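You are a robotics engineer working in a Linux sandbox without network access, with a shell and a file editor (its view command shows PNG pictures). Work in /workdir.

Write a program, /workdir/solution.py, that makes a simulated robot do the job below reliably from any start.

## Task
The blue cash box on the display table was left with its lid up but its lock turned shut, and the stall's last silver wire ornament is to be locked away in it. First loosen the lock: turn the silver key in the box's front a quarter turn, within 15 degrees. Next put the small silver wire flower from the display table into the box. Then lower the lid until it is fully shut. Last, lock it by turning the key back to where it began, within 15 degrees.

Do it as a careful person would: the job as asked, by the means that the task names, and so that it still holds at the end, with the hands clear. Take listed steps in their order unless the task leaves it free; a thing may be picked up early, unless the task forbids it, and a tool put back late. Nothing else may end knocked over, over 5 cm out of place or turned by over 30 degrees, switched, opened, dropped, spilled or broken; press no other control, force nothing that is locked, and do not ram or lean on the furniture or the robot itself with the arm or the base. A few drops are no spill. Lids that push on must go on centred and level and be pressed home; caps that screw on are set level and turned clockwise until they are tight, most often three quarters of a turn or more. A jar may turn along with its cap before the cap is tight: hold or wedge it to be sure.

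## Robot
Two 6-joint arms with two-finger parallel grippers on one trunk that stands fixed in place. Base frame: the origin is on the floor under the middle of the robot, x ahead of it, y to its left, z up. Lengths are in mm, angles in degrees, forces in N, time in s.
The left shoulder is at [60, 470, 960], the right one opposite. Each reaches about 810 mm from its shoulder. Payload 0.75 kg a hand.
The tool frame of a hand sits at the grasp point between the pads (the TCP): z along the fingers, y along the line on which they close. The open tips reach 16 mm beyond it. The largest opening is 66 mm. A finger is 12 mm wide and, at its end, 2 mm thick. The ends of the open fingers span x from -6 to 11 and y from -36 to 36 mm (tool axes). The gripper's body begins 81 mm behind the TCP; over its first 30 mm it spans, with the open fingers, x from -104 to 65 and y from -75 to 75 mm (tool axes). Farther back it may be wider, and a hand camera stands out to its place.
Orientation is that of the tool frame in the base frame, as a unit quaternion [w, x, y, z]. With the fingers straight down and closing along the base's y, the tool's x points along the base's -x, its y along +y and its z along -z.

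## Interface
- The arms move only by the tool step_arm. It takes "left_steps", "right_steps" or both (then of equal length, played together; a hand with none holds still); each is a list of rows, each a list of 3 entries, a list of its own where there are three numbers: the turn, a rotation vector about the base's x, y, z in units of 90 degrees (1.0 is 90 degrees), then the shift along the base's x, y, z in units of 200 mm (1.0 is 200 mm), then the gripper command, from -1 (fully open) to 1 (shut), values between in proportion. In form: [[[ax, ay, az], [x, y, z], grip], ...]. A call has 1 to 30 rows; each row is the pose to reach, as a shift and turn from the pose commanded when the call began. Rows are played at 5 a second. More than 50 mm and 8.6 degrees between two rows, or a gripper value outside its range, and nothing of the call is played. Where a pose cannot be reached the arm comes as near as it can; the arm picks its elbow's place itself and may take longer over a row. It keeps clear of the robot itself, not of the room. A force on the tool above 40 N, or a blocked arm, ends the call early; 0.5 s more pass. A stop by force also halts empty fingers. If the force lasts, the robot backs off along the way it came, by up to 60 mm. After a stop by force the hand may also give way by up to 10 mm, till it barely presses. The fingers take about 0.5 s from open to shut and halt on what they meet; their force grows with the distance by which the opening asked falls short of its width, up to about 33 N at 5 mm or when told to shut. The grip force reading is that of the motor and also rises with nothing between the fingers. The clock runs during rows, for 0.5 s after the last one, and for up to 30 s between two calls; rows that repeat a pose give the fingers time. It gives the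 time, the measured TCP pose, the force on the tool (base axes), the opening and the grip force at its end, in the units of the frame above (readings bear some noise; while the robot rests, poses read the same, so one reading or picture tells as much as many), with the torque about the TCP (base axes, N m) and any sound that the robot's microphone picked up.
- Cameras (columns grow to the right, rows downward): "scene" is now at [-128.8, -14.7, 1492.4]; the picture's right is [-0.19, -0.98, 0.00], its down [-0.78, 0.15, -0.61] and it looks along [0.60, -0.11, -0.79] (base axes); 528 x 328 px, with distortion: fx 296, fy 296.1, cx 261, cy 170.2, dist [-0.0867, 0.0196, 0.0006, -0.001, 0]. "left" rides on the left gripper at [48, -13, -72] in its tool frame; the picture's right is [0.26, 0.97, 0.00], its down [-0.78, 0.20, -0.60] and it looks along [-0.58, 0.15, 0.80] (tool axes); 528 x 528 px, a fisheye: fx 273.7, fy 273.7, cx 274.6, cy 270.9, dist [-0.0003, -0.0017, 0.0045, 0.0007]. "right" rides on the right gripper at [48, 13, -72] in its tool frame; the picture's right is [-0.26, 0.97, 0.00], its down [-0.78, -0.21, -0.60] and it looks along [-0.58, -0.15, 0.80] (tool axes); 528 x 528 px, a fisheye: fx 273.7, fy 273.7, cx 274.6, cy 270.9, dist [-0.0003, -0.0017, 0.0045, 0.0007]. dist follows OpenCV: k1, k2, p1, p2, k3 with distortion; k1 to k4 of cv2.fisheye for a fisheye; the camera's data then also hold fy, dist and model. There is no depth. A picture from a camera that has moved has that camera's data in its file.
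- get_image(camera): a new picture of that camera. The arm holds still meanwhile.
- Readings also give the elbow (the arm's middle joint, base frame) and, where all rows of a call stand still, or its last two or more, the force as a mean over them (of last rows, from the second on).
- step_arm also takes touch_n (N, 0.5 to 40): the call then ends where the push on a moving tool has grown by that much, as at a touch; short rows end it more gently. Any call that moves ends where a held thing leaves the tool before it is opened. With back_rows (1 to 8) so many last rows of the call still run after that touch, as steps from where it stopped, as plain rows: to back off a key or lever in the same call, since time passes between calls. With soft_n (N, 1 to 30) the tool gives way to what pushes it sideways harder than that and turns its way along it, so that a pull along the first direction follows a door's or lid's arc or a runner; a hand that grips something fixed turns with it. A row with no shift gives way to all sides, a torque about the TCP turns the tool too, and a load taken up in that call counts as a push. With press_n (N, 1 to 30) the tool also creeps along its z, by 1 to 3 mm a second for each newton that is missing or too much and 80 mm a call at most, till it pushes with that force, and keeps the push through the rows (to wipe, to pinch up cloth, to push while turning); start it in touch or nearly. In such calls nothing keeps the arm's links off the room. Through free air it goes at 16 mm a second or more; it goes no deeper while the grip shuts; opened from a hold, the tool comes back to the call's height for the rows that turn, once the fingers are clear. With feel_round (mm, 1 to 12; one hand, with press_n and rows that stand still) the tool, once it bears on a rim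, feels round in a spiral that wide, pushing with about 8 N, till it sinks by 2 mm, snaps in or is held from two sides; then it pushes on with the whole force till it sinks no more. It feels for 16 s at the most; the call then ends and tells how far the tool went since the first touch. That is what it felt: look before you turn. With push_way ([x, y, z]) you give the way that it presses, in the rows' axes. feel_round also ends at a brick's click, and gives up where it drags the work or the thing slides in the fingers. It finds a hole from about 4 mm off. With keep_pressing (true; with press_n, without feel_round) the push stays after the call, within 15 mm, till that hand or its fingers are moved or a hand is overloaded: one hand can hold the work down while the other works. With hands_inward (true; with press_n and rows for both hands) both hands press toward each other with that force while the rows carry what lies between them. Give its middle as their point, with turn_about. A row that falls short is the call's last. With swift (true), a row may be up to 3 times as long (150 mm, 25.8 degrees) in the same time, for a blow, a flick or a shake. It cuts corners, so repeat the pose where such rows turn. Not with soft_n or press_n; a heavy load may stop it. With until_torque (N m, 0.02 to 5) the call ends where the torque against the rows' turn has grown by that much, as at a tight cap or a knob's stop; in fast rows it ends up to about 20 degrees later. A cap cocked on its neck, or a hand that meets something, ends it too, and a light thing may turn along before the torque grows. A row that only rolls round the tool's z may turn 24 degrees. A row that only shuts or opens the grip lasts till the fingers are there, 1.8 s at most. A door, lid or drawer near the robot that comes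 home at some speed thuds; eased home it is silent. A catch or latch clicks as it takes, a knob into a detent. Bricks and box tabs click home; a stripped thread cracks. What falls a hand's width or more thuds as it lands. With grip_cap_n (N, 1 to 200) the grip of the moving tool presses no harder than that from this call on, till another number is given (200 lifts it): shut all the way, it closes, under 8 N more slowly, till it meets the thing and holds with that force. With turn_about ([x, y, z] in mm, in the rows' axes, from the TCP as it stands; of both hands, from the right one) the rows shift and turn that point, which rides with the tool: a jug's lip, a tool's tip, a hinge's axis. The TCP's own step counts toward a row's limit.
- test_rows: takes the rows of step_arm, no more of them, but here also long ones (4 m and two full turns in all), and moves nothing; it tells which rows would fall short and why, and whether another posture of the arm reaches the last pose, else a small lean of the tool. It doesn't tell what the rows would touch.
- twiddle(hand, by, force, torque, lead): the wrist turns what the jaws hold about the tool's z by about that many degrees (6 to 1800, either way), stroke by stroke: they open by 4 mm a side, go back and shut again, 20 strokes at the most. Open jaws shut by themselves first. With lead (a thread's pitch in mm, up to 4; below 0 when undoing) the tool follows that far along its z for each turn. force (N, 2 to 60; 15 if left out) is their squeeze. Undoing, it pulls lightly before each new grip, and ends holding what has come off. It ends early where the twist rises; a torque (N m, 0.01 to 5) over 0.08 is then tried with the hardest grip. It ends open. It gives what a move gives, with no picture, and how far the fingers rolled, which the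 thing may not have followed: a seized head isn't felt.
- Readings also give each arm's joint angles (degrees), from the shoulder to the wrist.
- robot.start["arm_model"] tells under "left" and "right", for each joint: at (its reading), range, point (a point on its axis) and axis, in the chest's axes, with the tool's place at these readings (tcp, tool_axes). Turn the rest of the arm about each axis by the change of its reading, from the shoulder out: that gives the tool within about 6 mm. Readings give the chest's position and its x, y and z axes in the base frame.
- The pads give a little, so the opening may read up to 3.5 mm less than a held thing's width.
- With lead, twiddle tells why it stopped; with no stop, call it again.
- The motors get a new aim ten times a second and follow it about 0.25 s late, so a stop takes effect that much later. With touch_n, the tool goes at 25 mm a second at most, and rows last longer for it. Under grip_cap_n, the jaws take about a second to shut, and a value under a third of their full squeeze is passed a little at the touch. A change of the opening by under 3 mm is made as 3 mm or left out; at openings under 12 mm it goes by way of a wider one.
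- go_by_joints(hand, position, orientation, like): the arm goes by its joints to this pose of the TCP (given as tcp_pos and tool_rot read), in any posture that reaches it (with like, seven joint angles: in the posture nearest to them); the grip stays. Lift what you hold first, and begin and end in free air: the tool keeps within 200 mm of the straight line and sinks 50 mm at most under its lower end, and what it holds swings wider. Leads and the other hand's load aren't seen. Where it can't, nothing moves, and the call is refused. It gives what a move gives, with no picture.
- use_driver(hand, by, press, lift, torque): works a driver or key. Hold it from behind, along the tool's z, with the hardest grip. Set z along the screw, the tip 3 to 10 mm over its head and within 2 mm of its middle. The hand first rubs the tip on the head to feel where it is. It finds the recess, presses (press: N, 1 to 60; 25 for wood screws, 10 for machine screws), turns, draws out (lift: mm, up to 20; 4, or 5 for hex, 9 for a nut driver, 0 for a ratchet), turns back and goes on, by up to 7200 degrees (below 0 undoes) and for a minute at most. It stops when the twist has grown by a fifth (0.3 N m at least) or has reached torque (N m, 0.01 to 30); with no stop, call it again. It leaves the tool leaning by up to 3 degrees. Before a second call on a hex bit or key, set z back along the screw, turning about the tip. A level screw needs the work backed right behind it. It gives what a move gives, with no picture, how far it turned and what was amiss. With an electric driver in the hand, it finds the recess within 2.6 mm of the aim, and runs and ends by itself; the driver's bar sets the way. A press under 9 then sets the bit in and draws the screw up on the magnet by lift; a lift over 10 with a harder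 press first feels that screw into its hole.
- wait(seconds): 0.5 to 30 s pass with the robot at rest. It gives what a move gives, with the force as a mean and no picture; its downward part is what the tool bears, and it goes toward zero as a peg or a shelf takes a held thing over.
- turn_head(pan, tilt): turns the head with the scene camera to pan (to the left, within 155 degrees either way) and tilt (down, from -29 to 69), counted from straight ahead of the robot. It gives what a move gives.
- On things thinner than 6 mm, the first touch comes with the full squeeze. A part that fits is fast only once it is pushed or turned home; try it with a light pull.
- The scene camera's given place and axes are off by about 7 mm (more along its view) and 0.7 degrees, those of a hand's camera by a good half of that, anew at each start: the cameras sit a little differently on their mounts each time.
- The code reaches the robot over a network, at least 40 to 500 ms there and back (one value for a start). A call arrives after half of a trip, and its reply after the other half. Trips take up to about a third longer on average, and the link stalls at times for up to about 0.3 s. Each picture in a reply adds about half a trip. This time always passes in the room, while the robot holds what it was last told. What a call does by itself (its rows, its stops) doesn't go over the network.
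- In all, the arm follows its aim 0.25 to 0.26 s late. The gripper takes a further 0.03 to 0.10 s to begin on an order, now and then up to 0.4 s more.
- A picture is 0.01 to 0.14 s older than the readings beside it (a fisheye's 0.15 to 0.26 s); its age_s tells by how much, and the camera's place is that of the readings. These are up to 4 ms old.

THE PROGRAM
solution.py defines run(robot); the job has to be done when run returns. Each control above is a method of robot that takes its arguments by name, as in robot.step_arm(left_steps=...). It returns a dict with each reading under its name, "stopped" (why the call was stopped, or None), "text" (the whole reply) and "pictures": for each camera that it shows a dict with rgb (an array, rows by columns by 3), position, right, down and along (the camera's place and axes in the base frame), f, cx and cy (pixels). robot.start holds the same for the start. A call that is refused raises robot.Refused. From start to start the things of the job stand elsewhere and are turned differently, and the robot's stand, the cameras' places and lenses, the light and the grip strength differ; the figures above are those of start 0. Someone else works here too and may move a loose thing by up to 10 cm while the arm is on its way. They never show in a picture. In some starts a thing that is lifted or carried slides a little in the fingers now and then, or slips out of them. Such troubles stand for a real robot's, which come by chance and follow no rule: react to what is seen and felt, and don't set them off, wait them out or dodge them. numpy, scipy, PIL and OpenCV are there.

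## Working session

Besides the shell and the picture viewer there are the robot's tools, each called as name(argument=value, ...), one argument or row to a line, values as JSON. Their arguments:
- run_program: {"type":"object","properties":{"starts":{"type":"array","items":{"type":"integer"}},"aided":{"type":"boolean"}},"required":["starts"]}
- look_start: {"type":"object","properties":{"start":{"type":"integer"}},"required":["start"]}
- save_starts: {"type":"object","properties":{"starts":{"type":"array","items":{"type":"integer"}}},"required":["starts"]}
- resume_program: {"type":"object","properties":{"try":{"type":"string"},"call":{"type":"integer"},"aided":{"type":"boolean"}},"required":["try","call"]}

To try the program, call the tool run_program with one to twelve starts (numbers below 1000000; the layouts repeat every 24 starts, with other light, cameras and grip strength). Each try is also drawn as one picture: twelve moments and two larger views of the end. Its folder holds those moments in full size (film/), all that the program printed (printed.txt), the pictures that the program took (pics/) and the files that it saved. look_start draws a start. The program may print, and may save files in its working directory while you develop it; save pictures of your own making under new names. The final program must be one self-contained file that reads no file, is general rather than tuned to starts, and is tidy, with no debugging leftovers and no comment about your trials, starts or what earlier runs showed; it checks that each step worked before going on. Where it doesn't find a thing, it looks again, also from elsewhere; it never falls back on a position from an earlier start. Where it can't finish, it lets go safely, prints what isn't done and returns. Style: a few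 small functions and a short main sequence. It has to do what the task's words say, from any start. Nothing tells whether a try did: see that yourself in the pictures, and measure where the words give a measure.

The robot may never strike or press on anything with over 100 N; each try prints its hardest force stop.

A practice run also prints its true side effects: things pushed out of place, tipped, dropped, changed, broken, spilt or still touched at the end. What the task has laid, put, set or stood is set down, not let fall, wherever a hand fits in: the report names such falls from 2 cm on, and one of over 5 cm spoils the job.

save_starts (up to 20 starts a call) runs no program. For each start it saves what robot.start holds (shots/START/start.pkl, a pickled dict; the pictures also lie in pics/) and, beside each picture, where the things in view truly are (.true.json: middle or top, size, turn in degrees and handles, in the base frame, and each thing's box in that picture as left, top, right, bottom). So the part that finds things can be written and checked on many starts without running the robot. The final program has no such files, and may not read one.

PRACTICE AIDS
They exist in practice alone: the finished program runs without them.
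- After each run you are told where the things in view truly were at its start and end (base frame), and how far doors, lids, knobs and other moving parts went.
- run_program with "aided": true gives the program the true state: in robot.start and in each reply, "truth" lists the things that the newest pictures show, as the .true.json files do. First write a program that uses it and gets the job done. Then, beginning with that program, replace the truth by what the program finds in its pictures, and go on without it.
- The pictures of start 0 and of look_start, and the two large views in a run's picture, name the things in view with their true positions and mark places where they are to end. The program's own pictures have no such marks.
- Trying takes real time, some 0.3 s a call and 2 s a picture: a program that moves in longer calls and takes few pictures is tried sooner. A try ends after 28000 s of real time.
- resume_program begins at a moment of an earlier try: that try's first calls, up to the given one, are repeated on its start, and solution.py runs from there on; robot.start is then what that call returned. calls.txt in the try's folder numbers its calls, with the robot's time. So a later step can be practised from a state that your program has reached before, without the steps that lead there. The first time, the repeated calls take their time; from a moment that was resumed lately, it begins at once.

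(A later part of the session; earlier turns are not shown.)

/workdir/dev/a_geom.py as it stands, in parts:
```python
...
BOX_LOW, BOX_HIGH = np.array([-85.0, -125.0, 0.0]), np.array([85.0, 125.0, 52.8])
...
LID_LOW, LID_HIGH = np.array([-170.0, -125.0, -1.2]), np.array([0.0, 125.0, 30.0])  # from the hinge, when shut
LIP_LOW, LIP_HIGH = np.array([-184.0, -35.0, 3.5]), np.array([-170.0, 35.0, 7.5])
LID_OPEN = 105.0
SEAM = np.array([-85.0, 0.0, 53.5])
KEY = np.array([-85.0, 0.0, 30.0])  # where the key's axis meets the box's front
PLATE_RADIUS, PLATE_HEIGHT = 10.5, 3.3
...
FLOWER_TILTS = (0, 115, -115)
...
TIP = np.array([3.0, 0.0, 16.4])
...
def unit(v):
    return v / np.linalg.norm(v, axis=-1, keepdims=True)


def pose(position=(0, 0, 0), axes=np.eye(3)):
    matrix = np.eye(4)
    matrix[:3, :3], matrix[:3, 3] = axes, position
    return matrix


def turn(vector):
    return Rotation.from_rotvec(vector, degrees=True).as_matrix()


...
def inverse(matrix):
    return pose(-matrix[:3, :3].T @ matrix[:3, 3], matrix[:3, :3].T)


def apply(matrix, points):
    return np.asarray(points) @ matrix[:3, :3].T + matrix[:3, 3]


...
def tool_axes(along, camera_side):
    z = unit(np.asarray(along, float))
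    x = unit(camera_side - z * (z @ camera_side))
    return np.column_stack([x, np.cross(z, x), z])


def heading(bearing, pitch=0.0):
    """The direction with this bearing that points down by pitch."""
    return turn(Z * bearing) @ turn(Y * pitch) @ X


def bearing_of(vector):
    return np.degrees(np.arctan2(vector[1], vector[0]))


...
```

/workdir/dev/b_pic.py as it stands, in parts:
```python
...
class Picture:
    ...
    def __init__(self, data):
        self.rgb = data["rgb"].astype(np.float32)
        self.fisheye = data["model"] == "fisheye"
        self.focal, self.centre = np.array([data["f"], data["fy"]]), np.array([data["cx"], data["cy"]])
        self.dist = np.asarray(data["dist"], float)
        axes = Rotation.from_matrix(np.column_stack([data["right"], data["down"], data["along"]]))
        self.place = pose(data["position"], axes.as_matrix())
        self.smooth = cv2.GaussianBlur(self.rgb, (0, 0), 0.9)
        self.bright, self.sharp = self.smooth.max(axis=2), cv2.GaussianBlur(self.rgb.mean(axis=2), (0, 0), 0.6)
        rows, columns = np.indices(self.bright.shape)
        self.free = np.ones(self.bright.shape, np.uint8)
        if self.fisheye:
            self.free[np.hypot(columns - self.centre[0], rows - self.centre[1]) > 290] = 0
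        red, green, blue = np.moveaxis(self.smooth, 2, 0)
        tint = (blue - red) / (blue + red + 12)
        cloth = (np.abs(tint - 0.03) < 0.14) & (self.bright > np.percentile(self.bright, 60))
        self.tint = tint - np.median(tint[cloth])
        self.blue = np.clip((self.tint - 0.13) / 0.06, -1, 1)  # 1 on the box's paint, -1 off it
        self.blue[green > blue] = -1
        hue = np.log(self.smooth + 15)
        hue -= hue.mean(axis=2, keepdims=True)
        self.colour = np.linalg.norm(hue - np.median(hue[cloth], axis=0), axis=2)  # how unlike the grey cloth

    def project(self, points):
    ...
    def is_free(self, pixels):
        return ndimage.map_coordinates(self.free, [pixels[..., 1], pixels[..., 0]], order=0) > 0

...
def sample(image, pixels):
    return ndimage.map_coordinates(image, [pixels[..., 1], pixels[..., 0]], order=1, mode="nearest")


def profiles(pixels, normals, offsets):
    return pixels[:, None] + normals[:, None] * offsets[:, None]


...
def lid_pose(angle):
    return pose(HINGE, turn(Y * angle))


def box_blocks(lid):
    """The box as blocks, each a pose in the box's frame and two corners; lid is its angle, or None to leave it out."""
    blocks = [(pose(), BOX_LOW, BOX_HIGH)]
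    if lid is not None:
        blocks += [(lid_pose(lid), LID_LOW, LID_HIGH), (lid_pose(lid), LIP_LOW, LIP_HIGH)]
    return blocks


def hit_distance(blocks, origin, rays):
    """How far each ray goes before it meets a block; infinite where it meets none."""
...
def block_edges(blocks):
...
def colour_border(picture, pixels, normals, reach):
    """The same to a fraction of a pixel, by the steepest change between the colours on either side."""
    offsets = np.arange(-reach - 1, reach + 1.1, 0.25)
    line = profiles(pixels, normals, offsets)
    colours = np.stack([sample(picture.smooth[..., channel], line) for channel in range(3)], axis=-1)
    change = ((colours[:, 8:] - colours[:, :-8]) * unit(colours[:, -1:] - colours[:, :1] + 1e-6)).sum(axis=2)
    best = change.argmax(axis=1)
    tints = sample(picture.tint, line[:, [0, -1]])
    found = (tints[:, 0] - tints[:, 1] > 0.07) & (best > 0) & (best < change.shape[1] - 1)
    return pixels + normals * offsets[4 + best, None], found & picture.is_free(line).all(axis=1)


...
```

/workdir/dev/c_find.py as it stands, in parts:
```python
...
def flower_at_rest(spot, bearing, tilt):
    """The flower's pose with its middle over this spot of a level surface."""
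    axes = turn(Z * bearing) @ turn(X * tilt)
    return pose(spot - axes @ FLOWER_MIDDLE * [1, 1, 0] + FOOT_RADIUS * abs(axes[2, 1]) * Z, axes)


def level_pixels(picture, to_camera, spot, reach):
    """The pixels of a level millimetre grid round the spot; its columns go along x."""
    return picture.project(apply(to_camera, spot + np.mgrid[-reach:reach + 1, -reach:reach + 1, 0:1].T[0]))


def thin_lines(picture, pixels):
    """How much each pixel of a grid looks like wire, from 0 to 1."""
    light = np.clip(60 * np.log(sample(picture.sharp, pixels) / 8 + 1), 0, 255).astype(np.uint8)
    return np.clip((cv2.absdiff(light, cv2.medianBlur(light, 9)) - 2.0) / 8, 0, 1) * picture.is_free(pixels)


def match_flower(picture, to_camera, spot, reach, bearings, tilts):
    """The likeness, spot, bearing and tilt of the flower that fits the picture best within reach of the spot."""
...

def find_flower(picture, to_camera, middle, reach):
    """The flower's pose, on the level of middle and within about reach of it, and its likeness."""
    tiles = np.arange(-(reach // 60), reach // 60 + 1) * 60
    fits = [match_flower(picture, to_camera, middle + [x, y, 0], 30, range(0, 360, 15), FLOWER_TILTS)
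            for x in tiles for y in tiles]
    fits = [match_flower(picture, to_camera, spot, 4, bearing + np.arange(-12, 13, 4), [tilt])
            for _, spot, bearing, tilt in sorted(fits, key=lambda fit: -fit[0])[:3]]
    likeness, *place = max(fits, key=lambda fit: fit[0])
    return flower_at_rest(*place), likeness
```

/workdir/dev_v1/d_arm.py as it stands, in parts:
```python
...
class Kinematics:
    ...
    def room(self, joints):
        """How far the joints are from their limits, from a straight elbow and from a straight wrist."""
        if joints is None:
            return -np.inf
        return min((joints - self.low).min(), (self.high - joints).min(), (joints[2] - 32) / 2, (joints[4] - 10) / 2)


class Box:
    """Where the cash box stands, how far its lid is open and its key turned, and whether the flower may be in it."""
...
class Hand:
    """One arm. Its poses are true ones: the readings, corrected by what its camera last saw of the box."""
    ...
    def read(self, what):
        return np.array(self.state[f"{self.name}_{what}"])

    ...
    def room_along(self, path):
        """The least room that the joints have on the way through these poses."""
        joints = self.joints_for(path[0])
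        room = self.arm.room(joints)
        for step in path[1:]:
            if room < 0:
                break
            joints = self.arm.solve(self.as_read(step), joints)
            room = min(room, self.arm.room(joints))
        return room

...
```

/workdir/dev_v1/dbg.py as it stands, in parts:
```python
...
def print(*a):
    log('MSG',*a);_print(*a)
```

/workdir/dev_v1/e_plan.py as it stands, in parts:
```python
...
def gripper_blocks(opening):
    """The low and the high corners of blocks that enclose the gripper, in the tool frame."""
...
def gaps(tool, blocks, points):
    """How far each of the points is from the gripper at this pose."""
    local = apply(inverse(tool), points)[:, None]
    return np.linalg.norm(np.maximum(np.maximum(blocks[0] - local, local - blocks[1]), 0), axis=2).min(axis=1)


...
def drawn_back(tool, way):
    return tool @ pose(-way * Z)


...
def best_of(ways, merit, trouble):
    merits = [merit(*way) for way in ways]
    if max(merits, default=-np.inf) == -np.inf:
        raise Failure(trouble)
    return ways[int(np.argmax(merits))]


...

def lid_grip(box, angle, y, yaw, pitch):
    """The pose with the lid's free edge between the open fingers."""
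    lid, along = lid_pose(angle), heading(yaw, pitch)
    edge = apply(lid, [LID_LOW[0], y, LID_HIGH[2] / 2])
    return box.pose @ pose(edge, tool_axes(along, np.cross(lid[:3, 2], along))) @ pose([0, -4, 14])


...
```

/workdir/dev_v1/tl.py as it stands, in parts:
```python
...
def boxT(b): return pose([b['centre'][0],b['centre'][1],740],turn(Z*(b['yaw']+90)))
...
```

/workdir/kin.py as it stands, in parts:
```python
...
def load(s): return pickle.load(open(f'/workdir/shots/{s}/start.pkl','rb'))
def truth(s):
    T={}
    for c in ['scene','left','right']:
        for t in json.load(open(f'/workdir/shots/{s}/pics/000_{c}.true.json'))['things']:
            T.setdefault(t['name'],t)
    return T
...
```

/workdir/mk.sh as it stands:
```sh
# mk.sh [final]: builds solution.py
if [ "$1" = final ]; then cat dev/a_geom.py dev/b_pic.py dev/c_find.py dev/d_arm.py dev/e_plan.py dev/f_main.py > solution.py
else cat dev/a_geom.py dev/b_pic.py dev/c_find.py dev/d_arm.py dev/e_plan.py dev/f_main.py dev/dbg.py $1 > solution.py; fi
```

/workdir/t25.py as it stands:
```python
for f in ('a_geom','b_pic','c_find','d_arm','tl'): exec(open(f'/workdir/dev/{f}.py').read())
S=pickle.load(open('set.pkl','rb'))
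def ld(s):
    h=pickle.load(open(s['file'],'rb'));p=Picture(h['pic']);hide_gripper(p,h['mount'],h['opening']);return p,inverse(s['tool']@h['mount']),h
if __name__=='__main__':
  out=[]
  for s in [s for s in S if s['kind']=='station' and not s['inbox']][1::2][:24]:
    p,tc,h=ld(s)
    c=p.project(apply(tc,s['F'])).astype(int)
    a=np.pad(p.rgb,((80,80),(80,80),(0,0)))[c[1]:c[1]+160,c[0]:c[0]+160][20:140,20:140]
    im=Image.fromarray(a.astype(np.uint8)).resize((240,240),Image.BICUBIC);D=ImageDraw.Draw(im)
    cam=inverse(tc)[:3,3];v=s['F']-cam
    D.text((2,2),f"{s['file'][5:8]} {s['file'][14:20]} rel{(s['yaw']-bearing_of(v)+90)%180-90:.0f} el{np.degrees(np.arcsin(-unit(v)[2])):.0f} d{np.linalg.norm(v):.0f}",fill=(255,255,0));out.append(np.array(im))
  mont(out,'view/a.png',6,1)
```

```bash
cd /workdir; python3 - <<'E'
s=open('dev/e_plan.py').read()
a=s.index('def lid_grip');
s=s[:a]+'''def lid_grip(box, angle, inset, y, yaw, pitch):
    """The pose with the lid between the open fingers, by inset within its free edge."""
    lid, along = lid_pose(angle), heading(yaw, pitch)
    edge = apply(lid, [LID_LOW[0] + inset, y, LID_HIGH[2] / 2])
    return box.pose @ pose(edge, tool_axes(along, np.cross(lid[:3, 2], along))) @ pose([0, -2, 14])


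def lid_arc(box, first, last_yaw):
    """The poses that draw the lid over by its corner and lower it on one finger, which slides under its lip."""
    inset, y, yaw, pitch = first
    knots = np.array([[15, 0, LIP_HOLD, last_yaw, 30], [45, 0, LIP_HOLD, min(last_yaw, -15), 42],
                      [80, 7, y - 5, 0.8 * yaw, max(pitch, 45)], [LID_OPEN, inset, y, yaw, pitch]])
    return [lid_grip(box, angle, *(np.interp(angle, knots[:, 0], column) for column in knots.T[1:]))
            for angle in np.linspace(box.lid, 15, 13)]


def plan_lid(hand, box):
    """The way to hold the lid at first, and the hand's last yaw, with which the hand can lower it."""
    def merit(first, last_yaw):
        arc = lid_arc(box, first, last_yaw)
        room = hand.room_along([drawn_back(arc[0], 100)] + arc)
        return min(room, 7) + 0.12 * (first[2] + last_yaw) if room > -4 else -np.inf

    firsts = [(13, 95, -20, 55), (13, 102, -30, 48), (14, 108, -40, 40), (16, 110, -50, 32), (20, 112, -45, 25),
              (20, 112, -60, 25), (24, 114, -55, 10), (20, 116, -70, 15)]
    return best_of([(first, yaw) for first in firsts for yaw in (-5, -20, -32, -44)], merit, "the lid is out of reach")
'''
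open('dev/e_plan.py','w').write(s)
s=open('dev/a_geom.py').read()
s=s.replace("LID_OPEN = 105.0\n","LID_OPEN = 105.0\nLIP_HOLD = 27.0  # how far from its middle a finger bears the lip, so as to miss the key\n")
open('dev/a_geom.py','w').write(s)
s=open('dev/d_arm.py').read()
s=s.replace("            if room < 0:\n                break","            if joints is None:\n                break")
open('dev/d_arm.py','w').write(s)
E
cat > t40.py <<'E'
for f in ('a_geom','b_pic','c_find','d_arm','e_plan','tl'): exec(open(f'/workdir/dev/{f}.py').read())
from kin import load,truth
np.set_printoptions(precision=0)
class R: pass
r=R();r.start=load(0)
box=Box(r);box.pose=pose();L=Hand(r,'left',box)
E=block_edges([(pose(),LID_LOW,LID_HIGH),(pose(),LIP_LOW,LIP_HIGH)])[0]
firsts = [(13, 95, -20, 55), (13, 102, -30, 48), (14, 108, -40, 40), (16, 110, -50, 32), (20, 112, -45, 25),(20, 112, -60, 25), (24, 114, -55, 10), (20, 116, -70, 15)]
for w,ly in zip(firsts,(-5,-20,-32,-44)*2):
    arc=lid_arc(box,w,ly);A=np.linspace(105,15,13);loc=[inverse(lid_pose(a))@t for a,t in zip(A,arc)]
    tips=np.array([apply(t,[TIP+33*Y,TIP-33*Y]) for t in loc])
    print(w,ly,'gap',np.array([gaps(t,gripper_blocks(66),E).min() for t in [drawn_back(loc[0],20)]+loc]),'\n    depth',tips[:,:,0].min(1)+170,'side',125-tips[:4,:,1].max(1),'z',tips[:3,0,2])
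rs=np.random.RandomState(0)
for s in range(24):
    r=R();r.start=load(s);T=truth(s)
    B=boxT(T['cash box'])@pose(-3*X);line=''
    for k in range(4):
        while 1:
            a=rs.uniform(0,360);b=pose(heading(a)*rs.uniform(40,100))@B@pose(axes=turn(Z*rs.uniform(-12,12)))
            if apply(b,[[-85,125,0],[-85,-125,0]])[:,0].min()>465: break
        if k==0: b=B
        box=Box(r);box.pose=b;L=Hand(r,'left',box)
        line+=f" | {b[0,3]:.0f},{b[1,3]:.0f},{bearing_of(b[:3,0]):.0f} "
        try:
            w=plan_lid(L,box);arc=lid_arc(box,*w);line+=f"{w[0][2:]}{w[1]} r{L.room_along([drawn_back(arc[0], 100)] + arc):.0f}"
        except Failure: line+='NOLID'
    print(s,line,flush=True)
E
time python3 t40.py
```

```text
(13, 95, -20, 55) -5 gap [ 9.  7. 10. 11. 13. 14. 15. 15. 16. 16. 16. 16. 16. 16.] 
    depth [12. 15. 18. 22. 24. 25. 27. 28. 29. 29. 26. 24. 20.] side [27. 29. 32. 34.] z [58. 58. 58.]
(13, 102, -30, 48) -20 gap [ 5.  5.  7.  9. 10. 12. 14. 14. 15. 16. 16. 16. 15. 15.] 
    depth [12. 13. 16. 19. 21. 23. 26. 28. 30. 28. 25. 23. 20.] side [19. 22. 25. 28.] z [58. 58. 58.]
(14, 108, -40, 40) -32 gap [ 6.  6.  7.  9. 10. 11. 13. 14. 15. 16. 16. 13. 11.  9.] 
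    depth [15. 15. 16. 19. 21. 24. 26. 28. 28. 26. 23. 20. 18.] side [13. 17. 21. 24.] z [58. 58. 58.]
(16, 110, -50, 32) -44 gap [ 7.  7.  7.  9. 11. 10. 12. 12.  7.  7.  4.  2.  0.  0.] 
    depth [20. 18. 19. 21. 23. 25. 27. 29. 25. 22. 20. 18. 15.] side [15. 18. 21. 24.] z [58. 58. 58.]
(20, 112, -45, 25) -5 gap [ 8.  7.  7.  8. 11. 11. 13. 14. 15. 16. 16. 16. 16. 16.] 
    depth [22. 19. 18. 20. 21. 23. 25. 27. 29. 29. 26. 24. 20.] side [10. 13. 17. 21.] z [58. 58. 58.]
(20, 112, -60, 25) -20 gap [ 9.  9.  8.  9. 11. 11. 12. 14. 15. 16. 16. 16. 15. 15.] 
    depth [26. 23. 22. 23. 24. 25. 26. 28. 30. 28. 25. 23. 20.] side [20. 20. 22. 25.] z [58. 57. 57.]
(24, 114, -55, 10) -32 gap [12. 12.  9.  9. 11. 11. 12. 14. 14. 16. 16. 13. 11.  9.] 
    depth [27. 23. 21. 22. 24. 25. 27. 28. 28. 26. 23. 20. 18.] side [17. 16. 18. 21.] z [58. 58. 58.]
(20, 116, -70, 15) -44 gap [13. 13. 11. 11. 13. 12. 12. 10.  4.  7.  4.  2.  0.  0.] 
    depth [26. 24. 24. 25. 26. 27. 28. 28. 25. 22. 20. 18. 15.] side [24. 23. 23. 24.] z [55. 56. 56.]
0  | 588,56,30 (-20, 55)-5 r5 | 609,-8,37 (-30, 48)-44 r0 | 646,110,21 (-40, 40)-5 r8 | 655,32,28 (-40, 40)-44 r2
1  | 566,123,10 (-20, 55)-5 r7 | 565,191,4 (-20, 55)-5 r5 | 591,163,14 (-20, 55)-5 r7 | 600,163,7 (-30, 48)-5 r6
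2  | 583,94,20 (-30, 48)-5 r14 | 664,150,19 (-50, 32)-5 r8 | 659,83,26 (-40, 40)-20 r5 | 638,108,11 (-45, 25)-5 r6
3  | 579,59,24 (-30, 48)-5 r13 | 660,61,18 (-55, 10)-5 r1 | 596,155,23 (-20, 55)-5 r10 | 626,-9,19 (-60, 25)-44 r5
4  | 579,73,10 (-40, 40)-5 r8 | 637,80,14 (-50, 32)-5 r5 | 617,117,12 (-40, 40)-5 r8 | 607,-4,0 NOLID
5  | 583,144,20 (-20, 55)-5 r11 | 638,218,12 (-40, 40)-5 r6 | 609,75,18 (-40, 40)-5 r7 | 657,178,19 (-40, 40)-5 r7
6  | 575,86,15 (-30, 48)-5 r12 | 624,104,3 (-45, 25)-5 r4 | 590,35,11 (-40, 40)-5 r7 | 649,50,4 NOLID
7  | 583,94,20 (-30, 48)-5 r14 | 621,183,26 (-20, 55)-5 r8 | 645,118,15 (-50, 32)-5 r7 | 627,101,24 (-30, 48)-5 r7
8  | 583,94,20 (-30, 48)-5 r14 | 621,26,29 (-40, 40)-32 r6 | 661,70,13 (-55, 10)-5 r4 | 662,67,14 (-55, 10)-5 r4
9  | 590,102,18 (-30, 48)-5 r12 | 607,165,15 (-30, 48)-5 r10 | 621,67,18 (-40, 40)-5 r8 | 646,163,16 (-40, 40)-5 r6
10  | 583,94,20 (-30, 48)-5 r14 | 639,80,14 (-55, 10)-5 r6 | 616,118,30 (-30, 48)-5 r14 | 675,81,16 (-55, 10)-5 r4
11  | 583,94,20 (-30, 48)-5 r14 | 665,62,23 (-60, 25)-32 r7 | 624,53,28 (-40, 40)-32 r9 | 642,173,19 (-40, 40)-5 r9
12  | 591,108,34 (-20, 55)-5 r13 | 654,33,45 NOLID | 662,60,30 (-40, 40)-44 r6 | 647,140,28 (-30, 48)-5 r7
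13  | 583,144,20 (-20, 55)-5 r11 | 669,150,12 (-45, 25)-5 r3 | 623,166,24 (-30, 48)-5 r13 | 637,80,14 (-50, 32)-5 r6
14  | 583,94,20 (-30, 48)-5 r14 | 620,173,9 (-40, 40)-5 r6 | 646,127,15 (-50, 32)-5 r7 | 647,108,20 (-40, 40)-5 r7
15  | 583,94,20 (-30, 48)-5 r14 | 619,181,21 (-30, 48)-5 r12 | 587,16,14 (-40, 40)-5 r8 | 630,168,31 (-20, 55)-5 r7
16  | 565,146,12 (-20, 55)-5 r11 | 607,212,10 (-30, 48)-5 r6 | 625,172,6 (-45, 25)-5 r6 | 643,203,21 (-30, 48)-5 r8
17  | 583,94,20 (-30, 48)-5 r14 | 630,98,23 (-40, 40)-5 r7 | 681,78,18 (-55, 10)-20 r3 | 624,161,20 (-30, 48)-5 r10
18  | 583,94,20 (-30, 48)-5 r14 | 628,10,9 (-55, 10)-5 r2 | 681,85,30 (-40, 40)-32 r2 | 660,154,14 (-45, 25)-5 r7
19  | 579,154,24 (-20, 55)-5 r15 | 611,213,19 (-20, 55)-5 r9 | 608,108,24 (-30, 48)-5 r12 | 652,126,33 (-30, 48)-5 r8
20  | 583,126,30 (-20, 55)-5 r14 | 681,107,29 (-40, 40)-32 r4 | 635,151,22 (-30, 48)-5 r7 | 635,88,31 (-30, 48)-20 r8
21  | 571,108,14 (-20, 55)-5 r7 | 624,125,13 (-40, 40)-5 r8 | 619,145,20 (-30, 48)-5 r10 | 588,166,18 (-20, 55)-5 r11
22  | 583,144,20 (-20, 55)-5 r11 | 664,160,8 (-45, 25)-5 r-1 | 638,178,9 (-45, 25)-5 r6 | 595,189,22 (-20, 55)-5 r13
23  | 638,95,33 (-30, 48)-20 r8 | 609,12,33 (-40, 40)-44 r8 | 594,171,23 (-20, 55)-5 r12 | 684,124,31 (-40, 40)-32 r7
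real	0m38.114s
user	0m37.288s
sys	0m0.155s
```

```bash
cd /workdir; cat > t41.py <<'E'
exec(open('t40.py').read().split("firsts =")[0])
BL=gripper_blocks(66)
bx=block_edges(box_blocks(None))[0]
for yaw in (-5,-20,-32,-38,-44):
  for pitch in (30,38):
    t=lid_grip(box,15,0,27,yaw,pitch);o=[]
    for nm,tt,la in (('arc',t,9),('a',pose([-91,27,62],t[:3,:3])@pose(-(TIP-Y*33)),3),('b',pose([-93,27,48],t[:3,:3])@pose(-(TIP-Y*33)),0)):
        P=np.r_[apply(lid_pose(la),E),bx]
        o+=[nm,np.array([gaps(tt,BL[:,i],P).min() for i in ([0],[1],slice(4,None,2),slice(5,None,2))])]
    print(yaw,pitch,*o)
E
python3 t41.py
```

```text
-5 30 arc [49. 42. 34.  2.] a [75. 65. 35.  1.] b [74. 62. 31.  5.]
-5 38 arc [53. 43. 34.  1.] a [72. 61. 37.  0.] b [69. 58. 32.  4.]
-20 30 arc [46. 25. 33.  1.] a [68. 48. 35.  0.] b [66. 45. 30.  5.]
-20 38 arc [47. 28. 33.  1.] a [65. 46. 36.  0.] b [62. 43. 31.  3.]
-32 30 arc [38. 11. 32.  1.] a [59. 32. 34.  0.] b [57. 30. 30.  4.]
-32 38 arc [40. 15. 31.  1.] a [58. 32. 35.  0.] b [55. 29. 30.  3.]
-38 30 arc [34.  4. 32.  0.] a [54. 24. 34.  0.] b [51. 21. 29.  4.]
-38 38 arc [37.  8. 30.  1.] a [53. 25. 34.  0.] b [50. 22. 30.  2.]
-44 30 arc [29.  0. 31.  0.] a [48. 15. 33.  0.] b [46. 13. 29.  4.]
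-44 38 arc [33.  2. 29.  1.] a [48. 17. 33.  0.] b [45. 14. 29.  2.]
```

```bash
cd /workdir; python3 - <<'E'
import re
s=open('dev/b_pic.py').read()
s=s.replace("""        self.colour = np.linalg.norm(hue - np.median(hue[cloth], axis=0), axis=2)  # how unlike the grey cloth
""","""        self.hue = hue - np.median(hue[cloth], axis=0)
        self.colour = np.linalg.norm(self.hue, axis=2)  # how unlike the grey cloth
""")
s=s.replace('''def profiles(''','''def sample_colours(image, pixels):
    return np.stack([sample(image[..., channel], pixels) for channel in range(3)], axis=-1)


def profiles(''')
s=s.replace("np.stack([sample(picture.smooth[..., channel], line) for channel in range(3)], axis=-1)","sample_colours(picture.smooth, line)")
open('dev/b_pic.py','w').write(s)

s=open('dev/c_find.py').read()
a=s.index('def find_flower')
s=s[:a]+'''def find_flower(picture, to_camera, spot, reach):
    """The flower's pose on the table, within about reach of the spot, or None."""
    tiles = np.arange(-(reach // 60), reach // 60 + 1) * 60
    fits = [match_flower(picture, to_camera, spot + [x, y, 0], 30, range(0, 360, 15), FLOWER_TILTS)
            for x in tiles for y in tiles]
    fits = [match_flower(picture, to_camera, rough, 4, bearing + np.arange(-12, 13, 4), FLOWER_TILTS)
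            for _, rough, bearing, _ in sorted(fits, key=lambda fit: -fit[0])[:3]]
    likeness, *place = max(fits, key=lambda fit: fit[0])
    return flower_at_rest(*place) if likeness > 0.57 else None


def wire_inside(picture, to_camera, box_pose):
    """How many square millimetres of wire show through the box's opening, away from its lock and hinge."""
    pixels = level_pixels(picture, to_camera @ box_pose, BOX_HIGH * Z, 117)
    y, x = np.mgrid[-117:118, -117:118]
    inside = (np.abs(x + 3) < 74) & ((x > -60) | (np.abs(y) > 30))
    return (inside & (thin_lines(picture, pixels) > 0.9)).sum()


def find_clutter(views, spot, box):
    """The points of the space round the spot that show the same colour, not the box's, to all who see them."""
    points = np.mgrid[-220:221:7.0, -220:221:7.0, 7:170:7.0].reshape(3, -1).T + spot
    hues, witnesses, filled = np.zeros_like(points), np.zeros(len(points)), np.ones(len(points), bool)
    for picture, to_camera in views:
        pixels = picture.project(apply(to_camera, points))
        seen, camera = picture.is_free(pixels), inverse(to_camera @ box.pose)[:3, 3]
        filled &= ~seen | (sample(picture.colour, pixels) > 0.25)
        filled &= np.isinf(hit_distance(box_blocks(box.lid), camera, apply(inverse(box.pose), points) - camera))
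        hues += unit(sample_colours(picture.hue, pixels) + 1e-9) * seen[:, None]
        witnesses += seen
    return points[filled & (witnesses > 1) & (np.linalg.norm(hues, axis=1) > 0.9 * witnesses)]
'''
open('dev/c_find.py','w').write(s)
E
cat > t42.py <<'E'
exec(open('t25.py').read().split("if __name__")[0])
A={True:[],False:[]}
for s in S:
    if s['kind']=='grip' or (s['kind']=='station' and not s['inbox']): continue
    p,tc,h=ld(s);A[bool(s['inbox'])].append((int(wire_inside(p,tc,h['box'])),s['file'][14:-10]))
print(sorted(A[True]));print(sorted(A[False]))
E
python3 t42.py
```

```text
[(248, '60/h13'), (262, '57/h12'), (263, '60/h19'), (279, '57/h17'), (306, '51/h14'), (316, '51/h18'), (320, '57/h16'), (331, '57/h11'), (339, '51/h12'), (350, '51/h13'), (360, '60/h18'), (366, '54/h11'), (367, '51/h20'), (372, '51/h19'), (390, '57/h18'), (391, '60/h12'), (418, '57/h13'), (426, '54/h17'), (449, '60/h20'), (456, '60/h14'), (471, '54/h10'), (519, '54/h18'), (533, '54/h16'), (584, '54/h12'), (628, '53/h17'), (644, '48/h19'), (663, '58/h16'), (682, '48/h18'), (693, '48/h20'), (729, '52/h21'), (744, '50/h13'), (748, '55/h13'), (808, '56/h16'), (844, '17/h13')]
[(0, '1/h06'), (0, '1/h09'), (0, '1/h10'), (0, '1/h11'), (0, '1/h14'), (0, '1/h15'), (0, '17/h06'), (0, '48/h06'), (0, '48/h12'), (0, '50/h06'), (0, '52/h10'), (0, '52/h14'), (0, '54/h06'), (0, '56/h09'), (0, '57/h06'), (0, '58/h06'), (0, '58/h09'), (0, '60/h06'), (0, '71/h08'), (0, '71/h12'), (0, '71/h16'), (1, '53/h06'), (1, '56/h06'), (3, '53/h10'), (3, '55/h06'), (6, '51/h06')]
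```

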